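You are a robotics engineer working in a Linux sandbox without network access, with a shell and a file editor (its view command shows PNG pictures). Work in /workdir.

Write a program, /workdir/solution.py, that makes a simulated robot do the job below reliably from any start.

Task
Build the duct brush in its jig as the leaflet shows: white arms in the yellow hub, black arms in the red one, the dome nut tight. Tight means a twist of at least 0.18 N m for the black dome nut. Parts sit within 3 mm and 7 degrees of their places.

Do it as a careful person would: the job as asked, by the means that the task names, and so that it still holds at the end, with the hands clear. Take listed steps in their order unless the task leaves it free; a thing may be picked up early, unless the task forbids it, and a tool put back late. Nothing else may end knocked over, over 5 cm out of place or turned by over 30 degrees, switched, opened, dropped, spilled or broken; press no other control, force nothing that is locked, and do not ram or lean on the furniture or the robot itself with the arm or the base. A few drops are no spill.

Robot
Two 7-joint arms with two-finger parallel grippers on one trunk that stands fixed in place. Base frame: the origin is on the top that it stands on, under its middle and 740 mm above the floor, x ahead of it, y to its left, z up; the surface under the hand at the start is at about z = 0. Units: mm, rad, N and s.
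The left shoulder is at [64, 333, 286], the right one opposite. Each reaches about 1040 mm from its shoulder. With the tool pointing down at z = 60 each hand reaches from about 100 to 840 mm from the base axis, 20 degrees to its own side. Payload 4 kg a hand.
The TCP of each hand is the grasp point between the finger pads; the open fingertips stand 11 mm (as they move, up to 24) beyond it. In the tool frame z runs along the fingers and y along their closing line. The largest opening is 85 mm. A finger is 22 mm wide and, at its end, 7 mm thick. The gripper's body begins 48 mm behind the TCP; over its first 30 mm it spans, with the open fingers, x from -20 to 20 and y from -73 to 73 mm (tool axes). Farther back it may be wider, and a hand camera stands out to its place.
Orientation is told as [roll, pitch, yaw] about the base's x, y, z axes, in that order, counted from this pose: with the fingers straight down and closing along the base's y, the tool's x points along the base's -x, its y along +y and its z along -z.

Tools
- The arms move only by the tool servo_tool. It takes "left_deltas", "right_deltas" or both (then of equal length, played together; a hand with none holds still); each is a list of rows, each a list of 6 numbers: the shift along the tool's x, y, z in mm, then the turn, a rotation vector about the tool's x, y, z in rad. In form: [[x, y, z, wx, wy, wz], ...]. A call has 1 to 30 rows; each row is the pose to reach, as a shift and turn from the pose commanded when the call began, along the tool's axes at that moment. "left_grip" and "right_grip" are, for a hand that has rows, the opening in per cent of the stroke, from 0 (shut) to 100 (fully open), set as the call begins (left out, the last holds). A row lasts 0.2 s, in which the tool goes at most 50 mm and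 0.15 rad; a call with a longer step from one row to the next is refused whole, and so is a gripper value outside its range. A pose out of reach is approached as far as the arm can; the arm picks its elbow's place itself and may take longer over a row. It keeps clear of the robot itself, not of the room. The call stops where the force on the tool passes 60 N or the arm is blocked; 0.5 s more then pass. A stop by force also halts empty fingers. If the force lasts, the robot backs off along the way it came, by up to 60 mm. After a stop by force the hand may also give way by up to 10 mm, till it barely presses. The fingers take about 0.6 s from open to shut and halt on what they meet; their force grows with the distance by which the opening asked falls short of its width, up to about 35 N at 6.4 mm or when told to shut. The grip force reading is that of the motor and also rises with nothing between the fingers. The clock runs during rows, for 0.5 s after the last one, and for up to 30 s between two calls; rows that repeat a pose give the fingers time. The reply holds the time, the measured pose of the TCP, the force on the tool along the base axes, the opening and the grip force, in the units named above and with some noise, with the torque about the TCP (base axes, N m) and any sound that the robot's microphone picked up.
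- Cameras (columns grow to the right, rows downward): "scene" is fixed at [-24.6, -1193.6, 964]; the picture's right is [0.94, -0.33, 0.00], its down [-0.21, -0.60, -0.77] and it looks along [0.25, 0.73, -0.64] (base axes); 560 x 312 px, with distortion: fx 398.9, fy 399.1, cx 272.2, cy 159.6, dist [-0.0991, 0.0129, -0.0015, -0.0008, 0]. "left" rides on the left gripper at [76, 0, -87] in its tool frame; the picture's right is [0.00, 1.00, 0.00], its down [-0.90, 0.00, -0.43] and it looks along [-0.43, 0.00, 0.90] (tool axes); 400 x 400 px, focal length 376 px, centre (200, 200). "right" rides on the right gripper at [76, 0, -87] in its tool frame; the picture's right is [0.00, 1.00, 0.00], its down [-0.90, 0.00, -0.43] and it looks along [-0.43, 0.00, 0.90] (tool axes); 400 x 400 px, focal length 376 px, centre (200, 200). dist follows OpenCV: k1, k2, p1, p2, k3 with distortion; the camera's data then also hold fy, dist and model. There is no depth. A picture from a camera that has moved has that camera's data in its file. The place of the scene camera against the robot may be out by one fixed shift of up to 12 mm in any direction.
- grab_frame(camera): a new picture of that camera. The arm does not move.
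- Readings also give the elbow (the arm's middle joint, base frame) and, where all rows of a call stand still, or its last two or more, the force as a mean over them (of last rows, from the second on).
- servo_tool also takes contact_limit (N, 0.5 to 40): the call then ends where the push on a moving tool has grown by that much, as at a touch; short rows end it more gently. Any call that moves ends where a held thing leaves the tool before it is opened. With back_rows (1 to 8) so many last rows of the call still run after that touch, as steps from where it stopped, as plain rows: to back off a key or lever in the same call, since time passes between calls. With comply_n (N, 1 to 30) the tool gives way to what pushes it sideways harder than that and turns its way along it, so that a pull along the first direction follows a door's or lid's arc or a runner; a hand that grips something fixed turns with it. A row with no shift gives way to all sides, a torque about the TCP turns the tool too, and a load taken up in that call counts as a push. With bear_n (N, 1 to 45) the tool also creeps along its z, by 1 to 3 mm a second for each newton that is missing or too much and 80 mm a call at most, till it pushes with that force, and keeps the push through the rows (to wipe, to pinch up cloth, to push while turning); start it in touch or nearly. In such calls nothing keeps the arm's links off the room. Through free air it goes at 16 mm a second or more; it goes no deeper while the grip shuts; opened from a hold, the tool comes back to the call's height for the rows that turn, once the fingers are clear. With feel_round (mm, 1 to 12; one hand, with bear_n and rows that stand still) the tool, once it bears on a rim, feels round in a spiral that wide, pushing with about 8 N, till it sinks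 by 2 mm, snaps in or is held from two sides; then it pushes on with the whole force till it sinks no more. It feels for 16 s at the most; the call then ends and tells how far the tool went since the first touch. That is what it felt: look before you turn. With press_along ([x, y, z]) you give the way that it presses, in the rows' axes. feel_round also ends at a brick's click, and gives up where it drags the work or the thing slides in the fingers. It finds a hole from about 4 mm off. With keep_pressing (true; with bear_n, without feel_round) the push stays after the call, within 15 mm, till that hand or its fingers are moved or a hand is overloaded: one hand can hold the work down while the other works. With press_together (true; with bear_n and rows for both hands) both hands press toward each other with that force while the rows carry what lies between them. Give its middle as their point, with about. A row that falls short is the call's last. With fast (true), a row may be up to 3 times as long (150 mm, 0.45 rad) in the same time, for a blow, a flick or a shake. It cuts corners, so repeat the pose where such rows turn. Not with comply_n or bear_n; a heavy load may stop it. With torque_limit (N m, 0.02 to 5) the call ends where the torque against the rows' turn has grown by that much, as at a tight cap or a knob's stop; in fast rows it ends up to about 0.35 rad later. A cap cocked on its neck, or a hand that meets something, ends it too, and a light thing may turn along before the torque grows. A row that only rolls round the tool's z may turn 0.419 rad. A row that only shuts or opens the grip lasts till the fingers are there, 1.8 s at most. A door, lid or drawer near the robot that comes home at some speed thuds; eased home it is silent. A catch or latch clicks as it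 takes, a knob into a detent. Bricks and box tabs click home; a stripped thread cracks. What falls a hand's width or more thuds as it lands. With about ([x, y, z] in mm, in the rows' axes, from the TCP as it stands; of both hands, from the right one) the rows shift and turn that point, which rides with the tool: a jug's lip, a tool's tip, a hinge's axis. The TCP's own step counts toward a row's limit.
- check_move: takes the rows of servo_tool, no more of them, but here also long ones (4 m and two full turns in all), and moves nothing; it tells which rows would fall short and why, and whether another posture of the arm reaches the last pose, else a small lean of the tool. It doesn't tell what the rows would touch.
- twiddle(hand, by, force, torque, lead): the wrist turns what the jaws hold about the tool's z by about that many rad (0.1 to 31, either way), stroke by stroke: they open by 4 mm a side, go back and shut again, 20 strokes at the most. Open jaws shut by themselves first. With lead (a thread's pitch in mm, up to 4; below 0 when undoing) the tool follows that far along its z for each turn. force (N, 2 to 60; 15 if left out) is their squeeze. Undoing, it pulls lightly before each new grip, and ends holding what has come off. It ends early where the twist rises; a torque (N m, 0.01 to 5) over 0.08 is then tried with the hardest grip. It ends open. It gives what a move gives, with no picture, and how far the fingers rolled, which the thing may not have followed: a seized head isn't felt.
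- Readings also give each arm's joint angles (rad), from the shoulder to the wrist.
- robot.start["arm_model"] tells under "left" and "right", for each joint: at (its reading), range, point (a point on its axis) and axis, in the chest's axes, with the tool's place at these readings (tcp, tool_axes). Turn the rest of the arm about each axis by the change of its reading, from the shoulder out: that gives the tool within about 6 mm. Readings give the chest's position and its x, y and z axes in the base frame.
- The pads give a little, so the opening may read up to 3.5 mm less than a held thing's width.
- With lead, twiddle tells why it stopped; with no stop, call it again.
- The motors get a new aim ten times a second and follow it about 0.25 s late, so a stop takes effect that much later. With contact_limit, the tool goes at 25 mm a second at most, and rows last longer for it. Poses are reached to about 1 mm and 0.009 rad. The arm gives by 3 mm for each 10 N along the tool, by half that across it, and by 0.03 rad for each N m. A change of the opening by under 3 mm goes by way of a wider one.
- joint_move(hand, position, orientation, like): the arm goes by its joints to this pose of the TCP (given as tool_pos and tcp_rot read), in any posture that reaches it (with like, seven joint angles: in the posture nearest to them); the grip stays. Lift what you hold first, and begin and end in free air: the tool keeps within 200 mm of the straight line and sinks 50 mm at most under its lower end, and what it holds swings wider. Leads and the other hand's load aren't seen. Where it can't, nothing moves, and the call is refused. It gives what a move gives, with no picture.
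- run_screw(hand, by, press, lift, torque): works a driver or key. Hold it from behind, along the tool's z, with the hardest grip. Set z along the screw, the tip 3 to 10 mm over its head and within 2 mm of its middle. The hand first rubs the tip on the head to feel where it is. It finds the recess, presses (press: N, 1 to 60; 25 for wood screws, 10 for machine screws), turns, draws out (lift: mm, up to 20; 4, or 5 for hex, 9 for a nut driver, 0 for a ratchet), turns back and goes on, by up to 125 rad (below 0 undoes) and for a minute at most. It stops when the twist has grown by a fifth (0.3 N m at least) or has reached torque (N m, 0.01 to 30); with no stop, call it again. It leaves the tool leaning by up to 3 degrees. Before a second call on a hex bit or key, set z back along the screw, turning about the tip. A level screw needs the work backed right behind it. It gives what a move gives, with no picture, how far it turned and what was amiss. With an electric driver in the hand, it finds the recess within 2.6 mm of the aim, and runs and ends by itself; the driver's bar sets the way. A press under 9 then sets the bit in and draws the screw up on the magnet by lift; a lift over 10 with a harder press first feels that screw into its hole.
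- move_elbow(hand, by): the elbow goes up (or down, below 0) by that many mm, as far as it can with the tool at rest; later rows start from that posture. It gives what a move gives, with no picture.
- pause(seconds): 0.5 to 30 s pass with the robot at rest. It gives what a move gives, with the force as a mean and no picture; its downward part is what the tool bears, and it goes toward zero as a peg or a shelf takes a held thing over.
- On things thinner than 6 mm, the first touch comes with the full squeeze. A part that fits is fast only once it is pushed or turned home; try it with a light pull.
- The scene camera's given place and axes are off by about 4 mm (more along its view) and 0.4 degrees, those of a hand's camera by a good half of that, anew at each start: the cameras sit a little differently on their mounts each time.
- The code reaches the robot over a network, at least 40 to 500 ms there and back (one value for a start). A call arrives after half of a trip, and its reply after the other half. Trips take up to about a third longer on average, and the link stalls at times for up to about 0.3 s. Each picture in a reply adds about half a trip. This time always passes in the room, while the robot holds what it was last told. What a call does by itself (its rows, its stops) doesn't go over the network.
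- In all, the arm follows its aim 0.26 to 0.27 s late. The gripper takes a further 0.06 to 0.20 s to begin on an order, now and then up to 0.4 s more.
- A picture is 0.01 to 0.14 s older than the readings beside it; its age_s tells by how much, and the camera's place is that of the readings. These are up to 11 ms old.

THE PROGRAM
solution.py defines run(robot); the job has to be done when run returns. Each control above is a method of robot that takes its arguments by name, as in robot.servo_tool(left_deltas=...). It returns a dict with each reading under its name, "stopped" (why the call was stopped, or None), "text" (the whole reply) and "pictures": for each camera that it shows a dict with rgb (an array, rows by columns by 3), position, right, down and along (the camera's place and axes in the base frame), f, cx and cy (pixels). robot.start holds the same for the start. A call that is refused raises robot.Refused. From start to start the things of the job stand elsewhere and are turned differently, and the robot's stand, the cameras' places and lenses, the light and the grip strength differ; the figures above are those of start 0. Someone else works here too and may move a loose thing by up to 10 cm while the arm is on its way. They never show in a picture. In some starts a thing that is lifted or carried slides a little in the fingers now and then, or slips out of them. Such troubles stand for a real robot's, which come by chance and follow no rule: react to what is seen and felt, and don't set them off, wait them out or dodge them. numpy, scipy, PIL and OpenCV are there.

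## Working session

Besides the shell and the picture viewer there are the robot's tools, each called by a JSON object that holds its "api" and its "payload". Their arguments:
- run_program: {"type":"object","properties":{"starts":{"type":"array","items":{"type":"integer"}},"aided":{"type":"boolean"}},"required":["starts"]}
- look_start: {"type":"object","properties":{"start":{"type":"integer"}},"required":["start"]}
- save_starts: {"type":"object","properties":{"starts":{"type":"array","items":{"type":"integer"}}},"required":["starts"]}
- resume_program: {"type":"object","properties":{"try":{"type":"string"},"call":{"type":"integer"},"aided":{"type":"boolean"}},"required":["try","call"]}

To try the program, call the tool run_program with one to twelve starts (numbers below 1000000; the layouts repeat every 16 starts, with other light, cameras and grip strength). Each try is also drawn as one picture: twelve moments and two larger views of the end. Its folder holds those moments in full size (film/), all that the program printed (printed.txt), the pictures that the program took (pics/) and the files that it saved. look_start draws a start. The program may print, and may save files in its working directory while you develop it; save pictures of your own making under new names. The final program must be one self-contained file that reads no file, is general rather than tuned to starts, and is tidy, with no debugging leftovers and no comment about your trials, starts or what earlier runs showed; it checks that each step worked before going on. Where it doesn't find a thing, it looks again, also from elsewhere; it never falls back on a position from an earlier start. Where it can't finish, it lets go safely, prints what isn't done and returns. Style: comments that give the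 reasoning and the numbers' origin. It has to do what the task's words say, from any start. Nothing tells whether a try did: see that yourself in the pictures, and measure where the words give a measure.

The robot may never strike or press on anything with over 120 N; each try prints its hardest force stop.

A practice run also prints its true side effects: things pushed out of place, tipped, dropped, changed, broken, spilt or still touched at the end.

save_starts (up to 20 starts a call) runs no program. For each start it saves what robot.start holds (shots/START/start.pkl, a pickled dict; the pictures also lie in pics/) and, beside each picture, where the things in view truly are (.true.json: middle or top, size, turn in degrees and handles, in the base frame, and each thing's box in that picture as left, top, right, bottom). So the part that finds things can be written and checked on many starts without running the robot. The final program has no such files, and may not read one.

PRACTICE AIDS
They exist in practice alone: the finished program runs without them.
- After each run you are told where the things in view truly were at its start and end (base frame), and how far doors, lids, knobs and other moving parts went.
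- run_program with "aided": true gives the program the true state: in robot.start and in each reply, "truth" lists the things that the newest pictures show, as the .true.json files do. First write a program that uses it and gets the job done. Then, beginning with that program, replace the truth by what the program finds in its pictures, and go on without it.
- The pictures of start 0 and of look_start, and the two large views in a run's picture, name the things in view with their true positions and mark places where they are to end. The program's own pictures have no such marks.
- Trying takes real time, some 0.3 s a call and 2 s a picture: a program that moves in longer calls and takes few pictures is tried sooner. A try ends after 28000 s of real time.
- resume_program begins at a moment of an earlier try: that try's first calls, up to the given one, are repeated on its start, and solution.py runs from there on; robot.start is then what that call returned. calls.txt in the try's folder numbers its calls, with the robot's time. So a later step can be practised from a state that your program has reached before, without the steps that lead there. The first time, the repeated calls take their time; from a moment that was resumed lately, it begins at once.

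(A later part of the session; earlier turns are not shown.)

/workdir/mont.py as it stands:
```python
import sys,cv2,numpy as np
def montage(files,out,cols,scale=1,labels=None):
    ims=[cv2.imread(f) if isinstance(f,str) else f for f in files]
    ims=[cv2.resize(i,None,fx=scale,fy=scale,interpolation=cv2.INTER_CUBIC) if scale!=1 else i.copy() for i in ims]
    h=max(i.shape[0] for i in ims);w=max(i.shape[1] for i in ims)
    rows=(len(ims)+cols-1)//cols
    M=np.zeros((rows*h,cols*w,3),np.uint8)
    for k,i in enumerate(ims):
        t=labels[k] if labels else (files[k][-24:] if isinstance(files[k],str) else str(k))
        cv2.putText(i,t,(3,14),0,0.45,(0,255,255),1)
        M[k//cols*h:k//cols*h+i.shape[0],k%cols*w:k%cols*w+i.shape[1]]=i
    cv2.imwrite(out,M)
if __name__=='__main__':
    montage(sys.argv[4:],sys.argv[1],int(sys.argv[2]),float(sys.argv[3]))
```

```bash
cd /workdir && cat src/p5.py
```

```text
# ---------------------------------------------------------------- moving about

# Joint angles that keep an idle arm high above the table and out of the other one's way.
PARKED = np.array([0.1, -0.2, 0, 1.35, 0, 0.9, 0])
OPEN = 85.


class Workplace:
    """The two hands, what is known of the table, and moves that keep clear of it all."""

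    def __init__(self, robot):
        self.link = Link(robot)
        self.hands = [Hand(self.link, name) for name in ('left', 'right')]
        self.bench = Bench([hand.shoulder for hand in self.hands])
        self.loose, self.built = [], []

    def other(self, hand):
        return self.hands[hand is self.hands[0]]

    def room(self, without=(), extra=()):
        return Room(self.bench, [piece for part in self.loose + self.built if part not in without
                                 for piece in part.solids()] + list(extra))

    def steer(self, hand, goal, opening=None, then=()):
        """Takes a hand to a pose from which it can go on through the poses then; returns False if there is no way."""
        other = self.other(hand)
        extra = [] if other.parked else BODY_PIECES + finger_pieces(other.width)
        if other.part:
            extra = extra + Part(other.part.kind, other.hold).solids()
        room = self.room(extra=[apply(other.pose, piece) for piece in extra])
        shape = gripper(round(hand.width), round(opening or hand.width))
        if hand.part:
            shape = np.vstack([shape, bulk(Part(hand.part.kind, hand.hold))])
        for inward in (0, 60, 150):
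            route = room.route(hand, goal, shape, inward)
            # Within 300 mm of the line between the shoulders the arm may meet the trunk or the other arm.
            if route and (min(T[0, 3] for T in route) > 300 or hand.can_follow(route + list(then))):
                hand.parked = False
                hand.trail.append([hand.aim, *route])
                if opening and opening > hand.width + 3 and gap(hand.aim, route[0])[0] > 1:
                    hand.go(route[0])       # the fingers open only once they are clear
                self.drive(hand, route, then, opening if opening and abs(opening - hand.width) > 3 else None)
                return True
        return False

    def drive(self, hand, route, then=(), opening=None):
        """Follows a route. The elbow wanders sideways as the tool moves; it is set back before it comes near a wall."""
        room, least = Room(self.bench, []), 0
        while route:
            safe = [room.inside(elbow[None], ELBOW_RADIUS + 9) for elbow in hand.elbows([*route, *then])]
            count = len(route) if all(safe) else min(max(safe.index(False) - 1, least), len(route) - 2 + 2 * least)
            hand.go(*route[:count], grip=opening)
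            route, least = route[count:], 2
            if route:
                hand.swing(hand.aim)

    def park(self, hand):
        if hand.parked:
            return
        while not self.steer(hand, hand.chain(PARKED)[2]):
            if not hand.trail:
                raise Trouble(f'the {hand.name} hand has no clear way up')
            self.drive(hand, hand.trail.pop()[::-1])
        self.straighten(hand)
        hand.parked, hand.trail = True, []

    def gets_to(self, hand, goal, opening=None, then=()):
        if not self.other(hand).part:
            self.park(self.other(hand))
        return self.steer(hand, goal, opening, then)

    def travel(self, hand, goal, opening=None):
        if not self.gets_to(hand, goal, opening):
            raise Trouble(f'the {hand.name} hand has no clear way')

    @staticmethod
    def straighten(hand):
        """Sets the elbow back before its wander uses up the room that the other joints have to their stops."""
        if abs(hand.read('joint angles')[2]) > 0.4:
            hand.swing(hand.aim)

    def get_ready(self):
        """Takes both arms from their first postures to the parked one."""
        for hand in self.hands:
            hand.move(shift(z=max(0, 340 - hand.aim[2, 3])) @ hand.aim, grip=OPEN)
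        for hand in self.hands[::-1]:
            hand.swing(hand.chain(PARKED)[2])
            hand.parked = True


# ---------------------------------------------------------------- looking

# The leaflet's steps.
ORDER = ['arbor', 'yellow', *['white'] * 6, 'red', *['black'] * 6, 'disc', 'nut']
FOUND = 0.42        # the least support of a part that is really there


def upright_pivot(part):
    """The pose in a part's frame that lies in its middle, with the base's axes."""
    return inv(part.pose) @ shift(*part.middle)


class Watcher(Workplace):
    """Finds the parts and follows the work with the hand cameras."""

    def snap(self, hand):
        return View(*hand.shot(), hand.cast, hand.mount)

    def overview(self):
        """Pictures of the whole table from 480 mm, as (hand, shot): rows of two, outward as far as the table goes."""
        shots = []
        for hand in sorted(self.hands, key=lambda hand: hand.parked):
            rows, mine = [110., 330.], []
            while rows:
                y = rows.pop(0)
                for x, slant in ((230, 0.3), (520, 0.))[::1 if len(mine) % 4 else -1]:
                    self.travel(hand, aiming((x, hand.side * y, 0), 480 / np.cos(slant), PI, slant), OPEN)
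                    mine.append(hand.shot())
                if not rows:
                    if hand.mount is None:
                        hand.cast = colour_cast([shot[0] for shot in mine])
                    maps, _ = self.bench.grid.mosaic([View(*shot, hand.cast, hand.mount) for shot in mine], ['green'], 0.)
                    edge = table_edges(self.bench.grid, maps['green'])[2 if hand.side > 0 else 1] * hand.side
                    if edge > y + 200:
                        rows.append(min(y + 220, edge - 130))
                        if hand.side > 0:
                            self.bench.walls[2] = max(self.bench.walls[2], edge)
            shots += [(hand, shot) for shot in mine]
        return shots

    def first_survey(self):
        shots = self.overview()
        views = [View(*shot, hand.cast, None) for hand, shot in shots]
        self.bench.learn(views)
        self.list_parts(views)
        if not self.built:
            raise Trouble('the jig is not to be seen')
        for hand in sorted(self.hands, key=lambda hand: hand.parked):
            self.calibrate(hand)
        for view, (hand, _) in zip(views, shots):
            view.place(hand.mount)
        self.bench.learn(views)
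        self.list_parts(views)

    def survey(self):
        self.list_parts([View(*shot, hand.cast, hand.mount) for hand, shot in self.overview()])

    def list_parts(self, views):
        left = (['jig'] + ORDER)[len(self.built):]
        found = self.bench.search(views, {kind: left.count(kind) for kind in NAMES}, [], self.built)
        self.built += [part for part in found if part.kind == 'jig']
        self.loose = [part for part in found if part.kind != 'jig']

    def calibrate(self, hand):
        """Finds how the camera sits on its mount: only the right way do views of the jig's socket agree.

        They are taken from all round, near and far, and show the socket in different parts of the picture.
        """
        room, jig = self.room(), self.built[0]
        hand.mount, views = None, []
        for k, distance in enumerate((330, 170, 170, 170, 330, 170, 170, 170, 330)):
            target = shift(*jig.pose[:2, 3], 42) @ turn(z=2.7 * k) @ shift(x=0.25 * distance)
            poses = room.viewpoints(hand, [target[:3, 3]], (distance,), (0.3,))
            if poses and self.gets_to(hand, min(poses, key=lambda T: abs(hand.joints(T)[6] - 0.55 * (k - 4))), OPEN):
                views.append(self.snap(hand))
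        seen = self.bench.search(views, {'jig': 1}, [], [], jig.middle)
        if len(views) < 6 or not seen:
            raise Trouble(f'the {hand.name} camera did not get round the jig')
        seen, mount, lines = seen[0], [shift()], outlines(jig)
        seen = fit(seen, views, ON_TABLE * [1, 1, 1, 1, 1, 1e-3], (26, 16, 8, 4), lines=lines[:3], mount=mount)
        seen = fit(best_spin(seen, views, lines[3:]), views, ON_TABLE, (5, 3, 2, 1.5), lines=lines[3:], mount=mount)
        if seen.support < 0.7:
            raise Trouble(f"the {hand.name} camera's views of the jig do not agree")
        hand.mount, jig.pose = mount[0], seen.pose
        self.straighten(hand)

    def look(self, hand, targets, near, distance=190, slants=(0.1, UPRIGHT_SLANT, 0.7)):
        """Two views of these points from 0.55 rad or more apart, taken as close as may be to the pose near."""
        room, q, views = self.room(), hand.joints(near), []
        wider = (distance, distance + 70), (-0.2, 0.1, 0.3, 0.6, 0.85)
        for hand, choice in ((hand, ((distance,), slants)), (hand, wider), (self.other(hand), wider)):
            for T in sorted(room.viewpoints(hand, targets, *choice), key=lambda T: norm(hand.joints(T) - q)):
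                if all(view.pose[:3, 2] @ T[:3, :3] @ GAZE < np.cos(0.55) for view in views) and self.gets_to(hand, T, OPEN):
                    views.append(self.snap(hand))
                    if len(views) == 2:
                        return views
        raise Trouble('no camera can get a look')

    def overlook(self, hand, point):
        """A list with one view from high above, which shows 200 mm all round the point."""
        for slant in (0., 0.25, 0.5):
            poses = self.room().viewpoints(hand, [point + 100 * UP], (320,), (slant,))
            for T in sorted(poses, key=lambda T: norm(hand.joints(T) - hand.joints(hand.aim))):
                if self.gets_to(hand, T, OPEN):
                    return [self.snap(hand)]
        return []

    def locate(self, part, looker):
        """Measures a loose part from close by, following it if it was moved; looker gives the hand and its next pose."""
        for _ in range(4):
            hand, near = looker(part)
            targets = apply(part.pose, [[0, 0, 20], [80, 0, 20]]) if part.kind in ARMS else [part.middle]
            # The arbor's flats and the nut's dome show best from the side.
            views = self.look(hand, targets, near, **dict(slants=(0.7,)) if part.kind in ('arbor', 'nut') else {})
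            wanted = ({part.kind: 1}, [other for other in self.loose if other is not part], self.built, part.middle)
            seen = self.bench.search(views, *wanted) or self.bench.search(views + self.overlook(hand, part.middle), *wanted)
            if not seen:
                break
            centred = norm(seen[0].middle[:2] - part.middle[:2]) < 30
            measured = measure(seen[0], views) if centred else seen[0]
            part.pose = (measured if measured.support > FOUND else seen[0]).pose
            if measured.support > FOUND:
                return
        self.loose.remove(part)
        raise Trouble(f'the {NAMES[part.kind]} is not where it was')

    @property
    def top(self):
        """The topmost plate of the work."""
        return [part for part in self.built if part.kind in ('jig', 'disc', *HUBS)][-1]

    def covers(self, part):
        """What can hide a built part from above: the arbor, and all that was built in after it."""
        later = self.built[self.built.index(part) + 1:]
        return [piece for other in self.built if other is not part and (other in later or other.kind == 'arbor')
                for piece in other.solids()]

    def follow(self, views, covers=()):
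        """Moves the work to where the views show its top plate; the jig is loose, and gives way to a push."""
        top = self.top
        seen = fit(top, views, [10, 10, 1e-3, 1e-4, 1e-4, 0.05 if top.kind in HUBS else 1e-4], (12, 6, 3, 2, 1.5),
                   self.covers(top) + list(covers))
        if seen.support < FOUND:
            return False
        self.carry_work(seen.pose)
        return True

    def look_at_work(self, hand):
        return self.look(hand, [apply(self.top.pose, [0, 0, 30])], hand.aim, 220, (0.15, UPRIGHT_SLANT))

    def find_work(self, hand):
        """Finds the work anew, in case it was moved."""
        top = self.top
        for _ in range(3):
            views = self.overlook(hand, top.middle)
            grid = Grid(top.middle[:2] - 200, top.middle[:2] + 200, 1.5)
            maps, _ = grid.mosaic(views, MOSAIC_MAPS, top.pose[2, 3] + 12)
            for seen in find(grid, maps, {top.kind: 1}, 1 - norm(grid.xy - top.middle[:2]) / 600):
                self.carry_work(shift(*seen.pose[:2, 3] - top.pose[:2, 3]) @ top.pose)
            views = self.look_at_work(hand)
            seen = measure(top, views, self.covers(top))
            if seen.support > FOUND:
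                spin = wrap(heading(seen.pose) - heading(top.pose), PI / 3)
                if top.kind == 'jig' and len(self.built) > 1:       # the arbor hides the socket, and shows the turn
                    spin = wrap(heading(measure(self.built[1], views).pose) - heading(self.built[1].pose), PI / 3)
                return self.carry_work(shift(*seen.pose[:2, 3] - top.pose[:2, 3]) @ top.pose @ turn(z=spin))
        raise Trouble('the work is not where it was')

    def carry_work(self, pose):
        """Notes that the work has moved as a whole, its top plate to this pose."""
        change = pose @ inv(self.top.pose)
        for part in self.built:
            part.pose = change @ part.pose

    @staticmethod
    def check_hold(hand, view):
        """Measures how the part sits in the fingers; the pads leave it free to slide and to pivot between them."""
        part = Part(hand.part.kind, view.tool @ hand.hold)
        pads = inv(hand.hold) @ shift(z=15)
        if part.kind in ARMS:
            # The block mirrors what lies around it, so any edge has to do, which is found from 2 mm off at most.
            lines = [(box((-7.8, 7.8), (-5.6, 5.6), (0.3, 23.7)), None, True, [BRISTLES])]
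            fits = [fit(Part(part.kind, part.pose @ shift(x=x)), [view], [2, 0.3, 1, 0.005, 0.01, 0.005], (4, 4, 2, 1.5),
                        lines=lines, pivot=pads) for x in (0, -3.5, 3.5)]
            seen = max(fits, key=lambda seen: seen.support + 0.3 * (seen is fits[0]))
        else:
            seen = fit(part, [view], [4, 0.5, 2, 0.01, 0.1, 0.04 if part.kind in HUBS else 0.006], (14, 8, 4, 2, 1.5), pivot=pads)
        if seen.support < FOUND:
            raise Trouble(f'the {NAMES[part.kind]} does not sit in the fingers as it should')
        hand.hold = inv(view.tool) @ seen.pose
```

```bash
cd /workdir && cat src/p6.py
```

```text
# ---------------------------------------------------------------- handling parts

BRUSH_RADIUS, BRUSH_TOP = 124., 110.


def run_up(kind):
    """How far back along the fingers a grasp begins: enough to have them above the part."""
    return 70. if kind == 'arbor' else 45.


class Handler(Watcher):
    """Picks parts up, passes them from hand to hand, and puts them down."""

    def picks(self, part, room, plain):
        """The plain or the other ways to pick a part up, best first, as (hand, grasp, opening)."""
        options = []
        for hand, grasp in product(self.hands, grasps(part.kind)):
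            T = part.pose @ grasp.pose
            # A stretched arm must still be able to lift the part over its neighbours.
            if grasp.plain != plain or T[2, 2] > -0.6 or min(hand.slack(T), hand.slack(shift(z=70) @ T)) < 0.1:
                continue
            steps = [T @ shift(z=-s * run_up(part.kind)) for s in (0, 0.3, 0.6, 1)]
            for cost, spare, margin in ((0, 18, EASY), (0.7, 18, TIGHT), (1.5, 9, TIGHT)):
                shape = gripper(grasp.width, grasp.width + spare)
                if all(room.admits(hand, step, shape, margin) for step in steps):
                    cost += (grasp.cost + 3 * (1 + T[2, 2]) + 2 * max(0, 0.5 - hand.slack(T)) + 0.2 * hand.parked
                             + 0.04 * abs(hand.joints(T)[6]) + abs(T[1, 3] - hand.shoulder[1]) / 1000
                             + 1.5 * part.tried.count((hand, grasp)))
                    options.append((cost, hand, grasp, grasp.width + spare))
                    break
        return [option[1:] for option in sorted(options, key=lambda option: option[0])]

    def looker(self, part):
        """The hand that is likely to pick a part up, and its pose for that."""
        room = self.room([part])
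        for hand, grasp, _ in self.picks(part, room, True) or self.picks(part, room, False):
            return hand, part.pose @ grasp.pose
        hand = min(self.hands, key=lambda hand: abs(norm(hand.shoulder[:2] - part.middle[:2]) - 400))
        return hand, hand.chain(PARKED)[2]

    @staticmethod
    def close_on(hand, T, part, grasp):
        """Goes gently to the grasp's pose and shuts the fingers."""
        back = hand.aim
        if not hand.move(T, step=5, contact_limit=5) and gap(hand.pose, T)[0] > 1.6:
            hand.move(T @ inv(hand.pose) @ hand.aim, contact_limit=5)
        trouble = f'the fingers met something {gap(hand.pose, T)[0]:.0f} mm short of the {NAMES[part.kind]}'
        if gap(hand.pose, T)[0] < 3.5:
            opening = hand.width
            hand.grip(0)
            # The pads give by up to 3.5 mm; a hexagon caught on its corners is up to 3.7 mm wider.
            if abs(hand.width - grasp.width) < 4.5:
                miss = inv(hand.pose) @ T
                hand.part, hand.grasp, hand.hold = part, grasp, shift(miss[0, 3], 0, miss[2, 3]) @ inv(grasp.pose)
                hand.trail = []
                return
            trouble = f'the fingers shut to {hand.width:.0f} mm on the {NAMES[part.kind]}'
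            hand.grip(opening)
        hand.move(back, step=15)
        raise Trouble(trouble)

    def reach_for(self, part, hand, grasp, opening):
        """Takes hold of a part where it lies, after a last look from just above it; False if the arm cannot get there."""
        T = part.pose @ grasp.pose
        part.tried.append((hand, grasp))
        if not self.gets_to(hand, T @ shift(z=-run_up(part.kind)), opening, [T]):
            return False
        seen = fit(part, [self.snap(hand)], [4, 4, 0.2, 1e-3, 1e-3, 0.02], (8, 4, 2, 1.5), pivot=upright_pivot(part))
        if seen.support < FOUND or norm(seen.middle - part.middle) > 5:
            part.tried.pop()
            raise Trouble(f'the {NAMES[part.kind]} no longer lies under the hand')
        part.pose = seen.pose
        self.close_on(hand, part.pose @ grasp.pose, part, grasp)
        return True

    def pick(self, part, hand, grasp, opening):
        if not self.reach_for(part, hand, grasp, opening):
            return False
        self.loose.remove(part)
        hand.go(shift(z=25) @ hand.aim, step=7)
        self.still_held(hand)
        return True

    @staticmethod
    def holds(hand):
        return hand.part is not None and hand.width > hand.grasp.width - 5

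    def still_held(self, hand):
        if not self.holds(hand):
            raise Trouble(f'the {NAMES[hand.part.kind]} has slipped out of the fingers')

    @staticmethod
    def let_go(hand, spare=16, back=30):
        """Opens the fingers, backs off, and returns the part at the pose in which it was left."""
        part, hand.part, hand.trail = hand.part, None, []
        part.pose = hand.pose @ hand.hold
        hand.grip(hand.grasp.width + spare)
        hand.move(hand.aim @ shift(z=-back), step=10)
        return part

    def meeting(self, giver, first, second, part):
        """The lowest pose in free air at which the giver can offer the part to the other hand, or None."""
        taker = self.other(giver)
        room = self.room([part])
        shapes = [np.vstack([gripper(grasp.width + 18), bulk(Part(part.kind, inv(grasp.pose)))]) for grasp in (first, second)]
        # Each hand points across from its own side, so that the two arms stay apart.
        turns = []
        for tilt, swing, k in product((0.8, 1.2, PI / 2), (0, -0.4, 0.4), range(12)):
            A = turn(z=swing) @ turn(x=-giver.side * tilt) @ turn(z=k * PI / 6) @ DOWN
            B = A @ inv(first.pose) @ second.pose
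            if B[1, 2] * giver.side > 0.5 and B[2, 2] < 0.05:
                turns.append((A, B))
        for z in (110, 170, 230, 290):
            options = []
            for x, y, poses in product((320, 400), (-200, -100, 0, 100, 200), turns):
                poses = [shift(x, y, z) @ T for T in poses]
                slack = min(hand.slack(T) for hand, T in zip((giver, taker), poses))
                if slack > 0.15 and all(room.admits(hand, T @ shift(z=-back), shape, WIDE) for back in (0, 70)
                                        for hand, T, shape in zip((giver, taker), poses, shapes)):
                    options.append((slack, poses[0]))
            if options:
                return max(options, key=lambda option: option[0])[1]
        return None

    def hand_over(self, giver, pose, second):
        taker, part = self.other(giver), giver.part
        self.travel(giver, pose)
        T = giver.pose @ giver.hold @ second.pose
        self.travel(taker, T @ shift(z=-70), second.width + 18)
        self.still_held(giver)
        self.close_on(taker, T, part, second)
        self.let_go(giver, back=70)
        self.still_held(taker)
        self.park(giver)

    def take(self, part, suits):
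        """Gets a part into a hand with a grasp that suits, if need be by way of the other hand. Returns that hand."""
        room, picks = self.room([part]), []
        for plain in (True, False):
            picks += self.picks(part, room, plain)
            for hand, grasp, opening in picks:
                if grasp.plain == plain and suits(hand, grasp) and self.pick(part, hand, grasp, opening):
                    return hand
        for (hand, first, opening), second in product(picks, grasps(part.kind)):
            if (second.cost == 0 and first.pose[:3, 2] @ second.pose[:3, 2] < 0.4 and side_by_side(first, second)
                    and suits(self.other(hand), second) and (pose := self.meeting(hand, first, second, part)) is not None
                    and self.pick(part, hand, first, opening)):
                self.hand_over(hand, pose, second)
                return self.other(hand)
        return None

    def brush(self):
        """The room that the finished brush will take."""
        return apply(self.built[0].pose, ring(BRUSH_RADIUS, BRUSH_TOP))

    def free_spot(self, hand, part, hold, near):
        """The tool's pose for standing a part on a flat, open spot close to the pose near, or None.

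        There it can be picked up with a plain grasp, even once the brush is finished.
        """
        if hold[2, 2] > -0.6:       # the hand would have to come from the side
            return None
        room, grid = self.room([part], [self.brush()]), self.bench.grid
        centred = shift(*-Part(part.kind, shift()).middle[:2])
        ground = ndimage.binary_erosion(self.bench.open, iterations=14) & (grid.xy[..., 0] > 170)
        spots = grid.xy[::10, ::10][(ground & (room.tops(34) < 10))[::10, ::10]]
        ways = [(norm(xy - near[:2, 3]) + 30 * abs(wrap(k * PI / 6 - heading(near))), xy, k)
                for xy, k in product(spots, range(12))]
        for _, xy, k in sorted(ways, key=lambda way: way[0]):
            level = grid.at(room.height, xy)
            there = Part(part.kind, shift(*xy, level) @ turn(z=k * PI / 6) @ centred)
            T = there.pose @ inv(hold)
            if hand.slack(T) < 0.25:
                continue
            under = bulk(there)
            if (grid.at(ground, under).all() and grid.at(room.tops(30), under).max() < level + 10
                    and grid.at(room.height, under).min() == level == grid.at(room.tops(6), under).max()
                    and room.admits(hand, T, gripper(round(GRIPS[part.kind][0]), 45), (8, -3))
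                    and all(any(taker.slack(there.pose @ grasp.pose) > 0.25 and grasp.pose[0, 0] * way > 0
                                for taker, grasp, _ in self.picks(there, room, True)) for way in (1, -1))):
                return T
        return None

    def put_down(self, hand):
        """Stands the held part on a free spot."""
        part = hand.part
        T = self.free_spot(hand, part, hand.hold, hand.pose @ hand.hold)
        if T is None:
            raise Trouble(f'there is no free spot for the {NAMES[part.kind]}')
        self.travel(hand, shift(z=25) @ T)
        self.still_held(hand)
        hand.move(shift(z=-10) @ T, step=4, contact_limit=4)
        self.loose.append(self.let_go(hand, back=run_up(part.kind)))
        part.tried.clear()

    def set_aside(self, part):
        hand = self.take(part, lambda hand, grasp: self.free_spot(hand, part, inv(grasp.pose), part.pose) is not None)
        if hand is None:
            raise Trouble(f'no hand can get at the {NAMES[part.kind]}')
        self.put_down(hand)
```

```bash
cd /workdir && cat src/p7.py src/tail.py; cat ed.py lg.sh rp.py
```

```text
# ---------------------------------------------------------------- building

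# For each part on the axis: what it rests on, and how far its foot lies above that one's foot.
RESTS = dict(arbor=('jig', 20), yellow=('arbor', 27), red=('yellow', 28), disc=('red', 28), nut=('disc', 17))
HUB_OF = dict(white='yellow', black='red')
# How far above its place each part first meets the work: the socket's rim, the arbor's tip or the pocket's rim.
ENTRY = dict(arbor=22, yellow=88, red=60, disc=32, nut=15, white=12, black=12)
THREAD = 7.2        # the nut meets the thread this far above its place
PITCH = 1.25        # M8
TORQUE = 0.3        # N m; well over the 0.18 asked for, as the reading is only good to about 0.03
HOVER = 150.        # a part's foot at this height clears the arbor's tip by 15 mm


class Builder(Handler):
    def find(self, kind):
        return next(part for part in self.built if part.kind == kind)

    def places(self, kind):
        """Where the next part of a kind may go, as (the part it rests on, its pose in that one's frame)."""
        if kind not in ARMS:
            below, rise = RESTS[kind]
            return [(self.find(below), shift(z=rise) @ turn(z=k * PI / 3)) for k in range(6)]
        hub = self.find(HUB_OF[kind])
        empty = [pocket for pocket in POCKETS[hub.kind]
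                 if all(gap(hub.pose @ pocket, arm.pose)[0] > 15 for arm in self.built if arm.kind == kind)]
        # The pockets that point at loose parts are filled last, when most of those are gone.
        return [(hub, max(empty, key=lambda pocket: min(norm(apply(hub.pose @ pocket, [80, 0, 0])[:2] - part.middle[:2])
                                                        for part in self.loose)))]

    def best_place(self, hand, hold, places):
        """Of these places the one that the hand reaches with most to spare, holding a part like this; or None."""
        room, shape, options = self.room(self.built), gripper(12, 40), []
        for place in places:
            T = place[0].pose @ place[1] @ inv(hold)
            poses = T, shift(z=110) @ T
            if all(room.admits(hand, pose, shape, EASY) for pose in poses):
                slack = min(hand.slack(pose) for pose in poses)
                options.append((min(slack, 0.7) - 0.03 * abs(hand.joints(T)[6]), slack, place))
        return max((option for option in options if option[1] > 0.15), key=lambda option: option[0], default=[None])[-1]

    def make_room(self, arm, place):
        """Sets aside the loose parts that would be hard to get at once an arm is in this place."""
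        new = Part(arm.kind, place[0].pose @ place[1])
        for part in [part for part in self.loose if part is not arm]:
            distance = cKDTree(bulk(new)[:, :2]).query(bulk(part)[:, :2])[0].min()
            if distance < 22 or distance < 80 and not self.picks(part, self.room([part], new.solids()), True):
                self.locate(part, self.looker)
                self.set_aside(part)

    def clear_corners(self):
        """Sets aside what lies so close to the basket that the hand has to lean over the jig to get it."""
        for part in self.loose[:]:
            if part.middle[0] > self.top.middle[0] and norm(part.middle - self.top.middle) < 260 and not self.picks(
                    part, self.room([part]), True):
                self.locate(part, self.looker)
                self.set_aside(part)

    def free_the_jig(self):
        """Slides the jig, by as little as will do, to where the brush's bristles clear the basket."""
        jig, grid, bare = self.built[0], self.bench.grid, Room(self.bench, [])
        tall = ndimage.distance_transform_edt(bare.height < 40) * grid.cell
        bumps = ndimage.distance_transform_edt(bare.height < 1) * grid.cell
        if grid.at(tall, jig.middle) > BRUSH_RADIUS + 4:
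            return
        spots = grid.xy[(tall > BRUSH_RADIUS + 8) & (bumps > min(70, grid.at(bumps, jig.middle) - 2))]
        way = shift(*spots[norm(spots - jig.middle[:2]).argmin()] - jig.middle[:2])
        swept = grid.footprint(np.vstack([jig.solids()[0], apply(way, jig.solids()[0])]), 10)
        for part in [part for part in self.loose if grid.at(swept, bulk(part)).any()]:
            self.locate(part, self.looker)
            self.set_aside(part)
        for hand, grasp, opening in self.picks(jig, self.room([jig]), True):
            # Its boss is a cone, which slips out of the fingers when lifted; so it is slid, with 5 to 10 N.
            if hand.slack(way @ jig.pose @ grasp.pose) > 0.1 and self.reach_for(jig, hand, grasp, opening):
                goal = way @ hand.pose
                for _ in range(4):      # the arm gives way, and stays some millimetres behind
                    hand.move(shift(*goal[:2, 3] - hand.pose[:2, 3]) @ hand.aim, step=4, contact_limit=20)
                    if norm(goal[:2, 3] - hand.pose[:2, 3]) < 2:
                        break
                self.let_go(hand)
                jig.pose = shift(*jig.pose[:2, 3]) @ turn(z=heading(jig.pose))
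                self.find_work(hand)
                break
        if grid.at(tall, jig.middle) < BRUSH_RADIUS + 4:
            raise Trouble('the jig stands too near the basket')

    def fetch(self, part, places):
        """Gets a part into a hand that can build it in, by way of a better spot if it lies awkwardly."""
        for _ in range(3):
            self.locate(part, self.looker)
            hand = self.take(part, lambda hand, grasp: grasp.plain and self.best_place(hand, inv(grasp.pose), places))
            if hand:
                return hand
            self.set_aside(part)
        raise Trouble(f'no hand can take the {NAMES[part.kind]} to its place')

    def line_up(self, hand, place):
        """Brings the held part over its place, measuring part and work in one picture. Returns the tool's final pose."""
        below, there = place
        raised = below.pose @ there
        raised = shift(z=(80 if hand.part.kind == 'arbor' else HOVER) - raised[2, 3]) @ raised @ inv(hand.hold)
        # The work shows above the held part when its axis lies 16 degrees above the picture's middle.
        eye, ray = apply(raised, CAMERA), (raised @ turn(y=np.radians(16)))[:3, :3] @ GAZE
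        miss = self.top.middle - (eye + ray * (self.top.middle[2] - eye[2]) / ray[2])
        self.travel(hand, shift(*miss) @ raised)
        self.still_held(hand)
        view = self.snap(hand)
        self.check_hold(hand, view)
        if not self.follow([view], Part(hand.part.kind, view.tool @ hand.hold).solids()):
            self.work_in_doubt = True
            raise Trouble('the work is not where it was')
        T = below.pose @ there @ inv(hand.hold)
        over, entry = shift(z=hand.aim[2, 3] - T[2, 3]) @ T, shift(z=ENTRY[hand.part.kind] + 9) @ T
        hand.go(over, over, entry, step=20)
        return T

    @staticmethod
    def press(hand, rows, **options):
        """Plays the rows while pressing straight down with 8 N."""
        hand.servo(rows, bear_n=8, press_along=(-hand.aim[2, :3]).tolist(), **options)

    def twist(self, hand):
        """Turns a hexagon to and fro, ever wider, under a light push, until it sinks into its mate."""
        level, angle = hand.pose[2, 3], 0.
        for end in np.radians([7, -7, 18, -18, 32, -32]):
            while abs(end - angle) > 1e-3:
                step = np.clip(end - angle, -0.13, 0.13)
                axis = shift(*(hand.pose @ hand.hold)[:3, 3])
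                self.press(hand, [axis @ turn(z=step * s) @ inv(axis) @ hand.aim for s in (0.25, 0.5, 0.75, 1)])
                angle += step
                if hand.pose[2, 3] < level - 3:
                    return

    def seat(self, hand, T):
        """Lowers the held part until it rests at the pose T, feeling its way where it sticks."""
        kind = hand.part.kind
        for attempt in range(6):
            touched = hand.move(shift(z=T[2, 3] - 5 - hand.aim[2, 3]) @ hand.aim, step=4, contact_limit=6)
            self.still_held(hand)
            short = hand.pose[2, 3] - T[2, 3]
            if not touched:
                raise Trouble(f'the {NAMES[kind]} met nothing at its place')
            # Once it is halfway in, only its seat can stop it.
            if short < min(ENTRY[kind] / 2, 3.5 if kind == 'nut' else 9):
                return
            # A hub past the arbor's tip can only stick on the hexagon's corners.
            if kind in HUBS and short < ENTRY[kind] - 10 or kind == 'arbor' and short > 15 and attempt % 2:
                self.twist(hand)
            else:
                self.press(hand, [hand.aim] * 3, feel_round=4 + attempt)
            hand.move(shift(z=1.5) @ hand.aim)
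        raise Trouble(f'the {NAMES[kind]} sticks {short:.0f} mm above its place')

    def tighten(self, hand, T):
        """Runs the nut down and tightens it; T is the tool's pose once it is down."""
        for _ in range(6):
            stopped = self.link.call('twiddle', hand=hand.name, by=25, lead=PITCH, force=15, torque=TORQUE)['stopped']
            hand.aim = hand.pose
            if stopped and 'torque asked for' in stopped:
                if hand.pose[2, 3] > T[2, 3] + 3:
                    raise Trouble(f'the nut is stiff {hand.pose[2, 3] - T[2, 3]:.0f} mm above the disc')
                return
        raise Trouble('the nut does not get tight')

    def inspect(self, hand, part, goal):
        """Checks in two pictures that a part just released sits at its goal, and counts it as built."""
        part.pose = shift(*goal[:3, 3]) @ turn(z=heading(goal if part.kind in ARMS else part.pose))
        self.built.append(part)
        views = self.look_at_work(hand)
        if part is not self.top:
            self.follow(views)
        seen = fit(part, views, [3, 3, 6, 0.05, 0.1, 0.1], (8, 4, 2, 1.5), self.covers(part) if part is self.top else [])
        off = seen.pose[:3, 3] - part.pose[:3, 3]
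        if seen.support < FOUND or abs(off[2]) > 2.2 or lean(seen.pose) > 0.1 or part is not self.top and norm(off) > 3:
            self.built.remove(part)
            self.loose.append(part)
            part.pose = seen.pose
            raise Trouble(f'the {NAMES[part.kind]} does not sit in its place')
        if part is self.top:
            self.follow(views)
        self.straighten(hand)

    def add(self, kind):
        """One step of the leaflet."""
        if len(self.loose) < self.listed or not any(part.kind == kind for part in self.loose):
            self.survey()
            self.listed = len(self.loose)
        # Those nearest to the work go first, before the brush grows over them.
        part = min((part for part in self.loose if part.kind == kind), default=None,
                   key=lambda part: norm(part.middle[:2] - self.top.middle[:2]))
        if part is None:
            raise Trouble(f'no {NAMES[kind]} is to be seen')
        places = self.places(kind)
        if kind in ARMS:
            self.make_room(part, places[0])
        hand = self.fetch(part, places)
        place = self.best_place(hand, hand.hold, places) or places[0]
        T = self.line_up(hand, place)
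        self.seat(hand, shift(z=THREAD * (kind == 'nut')) @ T)
        if kind == 'nut':
            self.tighten(hand, T)
        self.let_go(hand, spare=9)
        self.inspect(hand, part, place[0].pose @ place[1])
        self.listed -= 1

    def recover(self):
        """Gets both hands empty and the work found again."""
        for hand in self.hands:
            if self.holds(hand):
                self.put_down(hand)
            elif hand.part:
                # It will have come to rest somewhere below the hand.
                part, hand.part = hand.part, None
                part.pose = shift(*hand.pose[:2, 3])
                self.loose.append(part)
        if self.work_in_doubt:
            self.find_work(min(self.hands, key=lambda hand: hand.parked))
            self.work_in_doubt = False

    def persist(self, step, *arguments):
        """Tries a step up to six times."""
        for attempt in range(6):
            try:
                if attempt:
                    self.recover()
                return step(*arguments)
            except Trouble as trouble:
                print(f'Trying again: {trouble}.')
        raise Trouble('six tries did not get past this')

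    def prepare(self):
        self.work_in_doubt = False
        self.get_ready()
        self.persist(self.first_survey)
        self.listed = len(self.loose)
        self.persist(self.free_the_jig)
        self.persist(self.clear_corners)

    def build(self):
        self.prepare()
        for kind in ORDER[len(self.built) - 1:]:
            self.persist(self.add, kind)
        for hand in self.hands:
            self.park(hand)


def run(robot):
    builder = Builder(robot)
    try:
        builder.build()
        print('The brush is built and its nut is tight.')
    except Trouble as trouble:
        print(f'Not done ({trouble}): ' + ', '.join(NAMES[kind] for kind in ORDER[max(0, len(builder.built) - 1):]))


# ================= development only
import pickle as _pk, sys as _sys, os as _os, time as _time, traceback as _tb
np.set_printoptions(precision=1, suppress=True, linewidth=220)
_S = dict(n=0, t=0., truth={}, shots=[], b=None, wall=999, F=0)
_log = open('log.txt', 'w', buffering=1)
def L(*a): print(f"[{_S['n']} {_S['t']:.0f}]", *a, file=_log)
def _who(k=2):
    f = _sys._getframe(k); out = []
    while f and len(out) < 3:
        n = f.f_code.co_name
        if n not in ('servo', 'move', 'go', 'call', '_call', 'w', 'shot', 'snap', 'steer', 'gets_to', 'persist', '<listcomp>') and not n.startswith('_'): out.append(n)
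        f = f.f_back
    return '<'.join(out)
def _desc(p): return f"{p.kind} {p.middle} yaw {np.degrees(heading(p.pose)):.1f} lean {np.degrees(lean(p.pose)):.1f} sup {p.support:.2f}"
def _kind(n):
    k = [k for k in ('jig', 'arbor', 'yellow', 'red', 'white', 'nut', 'disc', 'black') if k in n.replace('cover', '')]
    return k[0] if k else None
def _truth(p):
    c = [t for t in _S['truth'].values() if _kind(t['name']) == p.kind and 'centre' in t]
    if not c: return ''
    t = next((t for t in c if norm(np.array(t['centre']) - p.middle) < 25), c[0])
    return f" | TRUE yaw {t.get('yaw')} tilt {t.get('tilt')} d {p.middle - t['centre']}"
_call0 = Link.call
def _call(self, tool, **k):
    try: r = _call0(self, tool, **k)
    except Trouble as e:
        _S['n'] += 1; L('   REFUSED', tool, e, _who()); raise
    _S['n'] += 1; _S['t'] = r['time']
    if tool == 'grab_frame' and r.get('truth'): _S['truth'] = dict(enumerate((r['truth'] + list(_S['truth'].values()))[:48]))
    h = k.get('hand') or k.get('camera') or ('left' if 'left_deltas' in k else 'right')
    b = _S['b']
    _S['el'] = max(_S.get('el', 0), r['left_elbow'][1]); _S['er'] = min(_S.get('er', 0), r['right_elbow'][1])
    if b and b.bench.table is not None: _S['wall'] = min(b.bench.walls[2] - _S['el'], _S['er'] - b.bench.walls[1])
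    if tool == 'check_move':
        if 'would meet' in r['text']: L('   check', h, r['text'][:200], _who())
        return r
    if tool == 'grab_frame':
        hand = [x for x in b.hands if x.name == h][0]
        p = r['pictures'][h]
        _S['shots'].append((_S['n'], h, {a: v for a, v in p.items() if a != 'rgb'}, hand.pose, hand.width, _who()))
        L('   shot', len(_S['shots']), h, np.array(r[h + '_tool_pos']), 'age', p.get('age_s'), _who()); return r
    o = {a: (round(v, 1) if isinstance(v, float) else v) for a, v in k.items() if 'deltas' not in a and a not in ('position', 'orientation', 'like', 'hand', 'press_along')}
    snd = [l for l in r['text'].split('\n') if 'sound' in l.lower() or 'thud' in l or 'click' in l]
    L('   ' + tool[:5], h[0], len(k.get(h + '_deltas', [])), np.array(r[h + '_tool_pos']), 'F', np.array(r[h + '_ft_force']), 'w', r[h + '_gripper_width'],
      'J3 %.2f el %.0f' % (r[h + '_joint angles'][2], r[h + '_elbow'][1]), o or '', 'STOP ' + r['stopped'] if r['stopped'] else '', snd or '', _who())
    return r
Link.call = _call
def _wrap(owner, name, after, before=None):
    f = owner[name] if isinstance(owner, dict) else getattr(owner, name)
    static = not isinstance(owner, dict) and any(isinstance(c.__dict__.get(name), staticmethod) for c in owner.__mro__)
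    def w(*a, **k):
        if before: before(*a, **k)
        r = f(*a, **k)
        if after: after(r, *a, **k)
        return r
    if isinstance(owner, dict): owner[name] = w
    else: setattr(owner, name, staticmethod(w) if static else w)
def _fit_after(r, part, views, *a, **k):
    who = _who(2)
    if not who.startswith(('measure', 'levelled')): L('  fit', who, _desc(r), 'moved', r.middle - part.middle, _truth(r))
_wrap(globals(), 'fit', _fit_after)
_wrap(globals(), 'measure', lambda r, g, *a, **k: L('  measure', _desc(r), 'moved', r.middle - g.middle, _truth(r)))
_wrap(Bench, 'search', lambda r, s, v, wanted, *a: L('  search', wanted if len(wanted) == 1 else 'all', [f'{p.kind}{p.middle[:2].round()}{p.score:.2f}' for p in r]))
_wrap(Watcher, 'calibrate', lambda r, s, h: L('  mount', h.name, h.mount[:3, 3], np.degrees(rotvec(h.mount)) * 10, 'cast', h.cast * 100))
_wrap(Bench, 'learn', lambda r, s, v: L('  walls', np.array(s.walls)))
_wrap(Handler, 'close_on', None, lambda h, T, p, g: L(' close_on', h.name, p.kind, 'cost', round(g.cost, 1), 'slack %.2f' % h.slack(T), 'tilt %.0f' % np.degrees(np.arccos(-T[2, 2]))))
_wrap(Handler, 'set_aside', None, lambda s, p: L('SET ASIDE', _desc(p)))
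_wrap(Handler, 'hand_over', None, lambda s, *a: L('HAND OVER'))
_wrap(Builder, 'seat', lambda r, s, h, T: L(' seated', h.pose[:3, 3] - T[:3, 3], 'turn %.1f' % np.degrees(rotvec(h.pose @ inv(T))[2])))
def _snap(s, step, *a):
    L('STEP', step.__name__, a, 'cpu %.0f' % _time.process_time())
    if s.bench.table is not None:
        hs = [{k: v for k, v in h.__dict__.items() if k in ('aim', 'parked', 'cast', 'mount')} for h in s.hands]
        d = {k: v for k, v in s.__dict__.items() if k not in ('link', 'hands', 'bench', 'loose', 'built')}
        bench = {k: v for k, v in s.bench.__dict__.items() if k not in ('grid',)}
        _S.setdefault('states', {})[_S['n']] = (hs, d, [(p.kind, p.pose) for p in s.loose], [(p.kind, p.pose) for p in s.built])
        _S['bench'] = bench; _save()
def _save():
    _pk.dump(dict(shots=_S['shots'], states=_S.get('states'), bench=_S.get('bench'), start={k: v for k, v in _S['start'].items() if k != 'pictures'}), open('state.pkl', 'wb'))
_wrap(Builder, 'persist', None, _snap)
_T0 = Trouble.__init__
def _tinit(self, *a):
    _T0(self, *a); L('TROUBLE', a[0], _who(2))
Trouble.__init__ = _tinit
_wrap(Workplace, '__init__', lambda r, s, robot: _S.update(b=s))
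_run0 = run
def _resume(robot, folder, n):
    st = _pk.load(open(f'/workdir/{folder}/state.pkl', 'rb'))
    robot.start.update({k: v for k, v in st['start'].items() if k not in robot.start})
    hs, d, loose, built = st['states'][n]
    _S['n'] = n
    def prepare(s):
        s.__dict__.update(d); s.bench.__dict__.update(st['bench'])
        for h, x in zip(s.hands, hs): h.__dict__.update(x)
        s.loose, s.built = [Part(*p) for p in loose], [Part(*p) for p in built]
    Builder.prepare = prepare
def run(robot):
    if robot.start['time'] > 0:
        folder, n = open('/workdir/resume.txt').read().split(); _resume(robot, folder, int(n))
    _S['start'] = robot.start
    if _os.path.exists('/workdir/hook.py'): exec(open('/workdir/hook.py').read(), globals())
    try: _run0(robot)
    except Exception:
        L(_tb.format_exc()); print(_tb.format_exc()[-1500:])
    finally:
        _save(); print('time %.0f calls %d shots %d cpu %.0f elbow-wall %.0f' % (_S['t'], _S['n'], len(_S['shots']), _time.process_time(), _S['wall']))
def sub(n,a,b):
    f=f'/workdir/src/p{n}.py';s=open(f).read();assert s.count(a)==1,(f,s.count(a),a);open(f,'w').write(s.replace(a,b))
def cut(n,a,z,b):
    """replace from the start of a up to the start of z"""
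    f=f'/workdir/src/p{n}.py';s=open(f).read();assert s.count(a)==1,(f,s.count(a),a);i=s.index(a);j=s.index(z,i+1) if z else len(s);open(f,'w').write(s[:i]+b+s[j:])
#!/bin/sh
# lg.sh run from to : compact log
awk -v a=${2:-0} -v b=${3:-99999} '{n=substr($1,2)+0} n>=a && n<=b' runs/$1/log.txt | grep -v -E 'servo.*(travel<|look<|park<|calibrate<|overlook<)|  shot ' | sed -E 's/STOP stopped in row ([0-9]+) \([a-z]+ hand\): the force on the tool changed.*(asked|halted)[^<]* ([a-z_]+<)/TOUCH \3/; s/J3 [-0-9.]+ el [-0-9]+//; s/<(add|build|prepare|fetch|take)//g; s/ +/ /g' | cut -c1-${W:-210}
"""replay helpers"""
from dv import *
from PIL import Image
import glob,os
class Run:
    def __init__(s,name):
        s.name=name;s.st=pickle.load(open(f'/workdir/runs/{name}/state.pkl','rb'));s.shots=s.st['shots']
        s.files=sorted([f for f in glob.glob(f'/workdir/runs/{name}/pics/*.png') if not os.path.basename(f).startswith('000_')],key=lambda f:int(os.path.basename(f).split('_')[0]))[-len(s.shots):]
        S=s.st['states'];hs=S[max(S)][0] if S else None
        if hs:s.cast={'left':hs[0]['cast'],'right':hs[1]['cast']};s.mount={'left':hs[0]['mount'],'right':hs[1]['mount']}
    def view(s,k,mount='own'):
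        n,h,meta,pose,w,who=s.shots[k-1]
        p=dict(meta,rgb=np.array(Image.open(s.files[k-1]).convert('RGB')))
        return View(p,pose,w,s.cast[h],s.mount[h] if isinstance(mount,str) else mount)
    def which(s,who,hand=None):return [k+1 for k,x in enumerate(s.shots) if who in x[5] and hand in(None,x[1])]
```

```bash
cd /workdir && cat v/plan.py; cat v/ih.py; cat dv.py; ls v runs
```

```text
import sys; sys.path.insert(0,'/workdir')
from dv import *
import core,traceback
W=pickle.load(open('data/worlds.pkl','rb'))
class Fake:
    class Refused(Exception):pass
    def __init__(s,i): s.start=pickle.load(open(f'shots/{i}/start.pkl','rb'));s.rows=0;s.calls=0
    def setp(s,h,T):
        return {h+'_tool_pos':T[:3,3],h+'_tcp_rot':Rotation.from_matrix((T@DOWN)[:3,:3]).as_euler('xyz'),h+'_joint angles':np.zeros(7),'stopped':None}
    def servo_tool(s,**k):
        h=[h for h in s.b.hands if h.name+'_deltas' in k][0];r=k[h.name+'_deltas'];s.rows+=len(r);s.calls+=1
        o=s.setp(h.name,h.aim@shift(*r[-1][:3])@turn(*r[-1][3:]))
        if h.name+'_grip' in k:o[h.name+'_gripper_width']=max(k[h.name+'_grip']*.85,s.w)
        return o
    def check_move(s,**k):s.calls+=.3;return dict(text='')
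    def joint_move(s,hand,position,orientation,like):
        T=shift(*position);T[:3,:3]=Rotation.from_euler('xyz',orientation).as_matrix();return s.setp(hand,T@DOWN)
def fakefit(part,*a,**k):
    p=Part(part.kind,part.pose);p.support=1;return p
core.fit=fakefit;core.measure=fakefit
class B(Builder):
    def snap(s,h):
        class V:tool=h.pose;pose=h.pose@turn(y=-.447)
        return V
    def first_survey(s):
        b=s.bench;b.height,b.table,b.open,b.walls,P=W[s.i];P=[Part(*p) for p in P]
        s.built=[p for p in P if p.kind=='jig'];s.loose=[p for p in P if p.kind!='jig']
        b.search=lambda views,wanted,loose,built,around:[Part(s.cur.kind,s.cur.pose)]
    def locate(s,p,l):s.cur=p;Builder.locate(s,p,l)
    def find_work(s,h):s.look_at_work(h);log.append('JIG->%s'%s.built[0].middle[:2].round())
    def close_on(s,h,T,p,g):
        s.link.robot.w=g.width;Builder.close_on(h,T,p,g)
        log.append(h.name[0].upper()+p.kind[:3]+('' if g.cost==0 else '*%.1f'%g.cost))
    def put_down(s,h):
        p=h.part;Builder.put_down(s,h);p.pose=shift(z=10)@p.pose;log.append('>aside%s'%p.middle[:2].round())
    def seat(s,h,T):h.move(T)
    def tighten(s,h,T):h.move(T)
    def persist(s,step,*a):return step(*a)
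for i in map(int,sys.argv[1:]) if sys.argv[1:] else range(16):
    log=[];r=Fake(i);r.w=0;b=B(r);b.i=i;r.b=b;t=time.process_time()
    try:b.build()
    except Trouble as e:
        p=b.cur;print('  cur',desc(p),p.pose[:3,3],'walls',b.bench.walls,[(h.name,h.aim[:3,3]) for h in b.hands]);rooms=b.room([p])
        for pl in(True,False):print('  picks',[(h.name,round(g.cost,1),o) for h,g,o in b.picks(p,rooms,pl)][:8])
        for h,room in [(h,rooms) for h in b.hands]:
          R=[]
          for g in grasps(p.kind):
            T=p.pose@g.pose
            if T[2,2]<-.6 and h.slack(T)>0:
                P=apply(T,gripper(g.width,g.width+9));d=P[:,2]-room.grid.at(room.tops(2),P);R.append((round(d.min(),1),round(h.slack(T),2),g.plain,round(np.degrees(np.arccos(-T[2,2]))),P[d.argmin()].round().tolist()))
          print('  ',h.name,*sorted(R)[::-1][:4],sep='\n      ')
        log.append('FAIL %s'%e+str([l.name for l in traceback.extract_tb(e.__traceback__)]))
    print(i,'cpu %.0f sim %.0f'%(time.process_time()-t,r.rows*.2+r.calls*.9),' '.join(log).replace('. ',',').replace('.]',']'),flush=True)
import re,sys,numpy as np
np.set_printoptions(precision=1,suppress=True)
for r in sys.argv[1:]:
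    print('==',r);out=[]
    for l in open(f'runs/{r}/log.txt'):
        if 'fit check_hold' in l:
            m=re.search(r'\[(\d+) .* (\w+) \[.*yaw (\S+) lean (\S+) sup (\S+) moved \[(.*?)\].*tilt (\d+) d \[(.*?)\]',l)
            if not m:continue
            a=np.radians(float(m[3]));Rm=np.array([[np.cos(a),np.sin(a),0],[-np.sin(a),np.cos(a),0],[0,0,1]])
            mv,d=(np.array(m[i].split(),float) for i in(6,8))
            out.append(f'{m[1]}:{m[2][:3]} prior{Rm@(d-mv)} post{Rm@d} t{m[7]}/{m[4]} s{m[5]}')
        if 'seated' in l: out[-1]+=' seat'+re.search(r'seated (\[.*?\])',l)[1]
    print('\n'.join(re.sub(r' +',' ',o) for o in out))
import sys,pickle,time; sys.path.insert(0,'/workdir')
from core import *
from mont import montage
np.set_printoptions(precision=2,suppress=True,linewidth=200)
D=np.radians
def toolpose(rd,h):
    T=shift(*rd[h+'_tool_pos']);T[:3,:3]=Rotation.from_euler('xyz',rd[h+'_tcp_rot']).as_matrix();return T@DOWN
def survey(i):
    L,S,T=pickle.load(open(f'/workdir/data/survey{i}.pkl','rb'))
    cast={h:colour_cast([s[1] for s in S if s[0]==h]) for h in('left','right')}
    return [View(c,toolpose(rd,h),rd[h+'_gripper_width'],cast[h],shift()) for h,c,rd in S],T,cast
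def mountT(m): return shift(*m[:3])@turn(*m[3:]/100)
def close(i,name):
    cast=survey(i)[2];M=pickle.load(open('/workdir/data/mounts.pkl','rb'))[i]
    return [View(c,toolpose(rd,h),rd[h+'_gripper_width'],cast[h],mountT(M[h])) for h,n,c,rd in pickle.load(open(f'/workdir/data/close{i}.pkl','rb'))[1] if n==name]
def kindof(n): return [k for k in('jig','arbor','yellow','red','white','nut','disc','black') if k in n.replace('cover','')][0]
def show(im): return np.uint8(np.clip(im,0,1)*255).swapaxes(0,1)[::-1,::-1].copy()
def draw(part,views,lines=None,covers=(),size=400):
    out=[]
    for v in views:
        im=np.uint8(np.clip(v.rgb[...,::-1]*130,0,255));pts=[trace(v,part.pose,o,covers)[1] for o in (lines or outlines(part))];u=np.vstack(pts)
        c=(u.max(0)+u.min(0))/2 if len(u) else np.array([200,200]);r=max(50,np.ptp(u,axis=0).max()/2+15) if len(u) else 200;k=size/2/r
        im=cv2.warpAffine(im,np.array([[k,0,size/2-k*c[0]],[0,k,size/2-k*c[1]]]),(size,size),flags=cv2.INTER_CUBIC)
        for a in u:cv2.circle(im,tuple(np.round((a-c)*k+size/2).astype(int).tolist()),1,(255,0,255),-1)
        out.append(im)
    return out
def desc(p): return f"{p.kind} {p.middle} yaw {np.degrees(heading(p.pose)):.1f} lean {np.degrees(lean(p.pose)):.1f} sup {getattr(p,'support',0):.2f}"
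runs:
002_start1
003_start0
004_start0
005_start1
006_start0
006_start1
006_start2
006_start3
006_start4
006_start5
006_start6
006_start7
007_start10
007_start11
007_start12
007_start13
007_start14
007_start15
007_start8
007_start9
008_start1
008_start4
008_start6
009_start8
010_start8
011_start8
012_start8
013_start1
013_start5
014_start2
014_start3
015_start2
015_start3
016_start1
016_start13
016_start2
016_start4
016_start6
016_start8

v:
a.png
b.png
c1.png
c2.png
cal.py
cm.py
cm2.py
h.py
hands0.png
hands1.png
ih.py
ih2.py
lay.py
leaf.png
leaf.py
mos.py
o.png
o1.txt
o2.txt
o_015_start2.png
o_015_start3.png
pinv.py
plan.py
prep.py
s.png
scenes0.png
scenes1.png
src_bak1
t.py
t2.py
```

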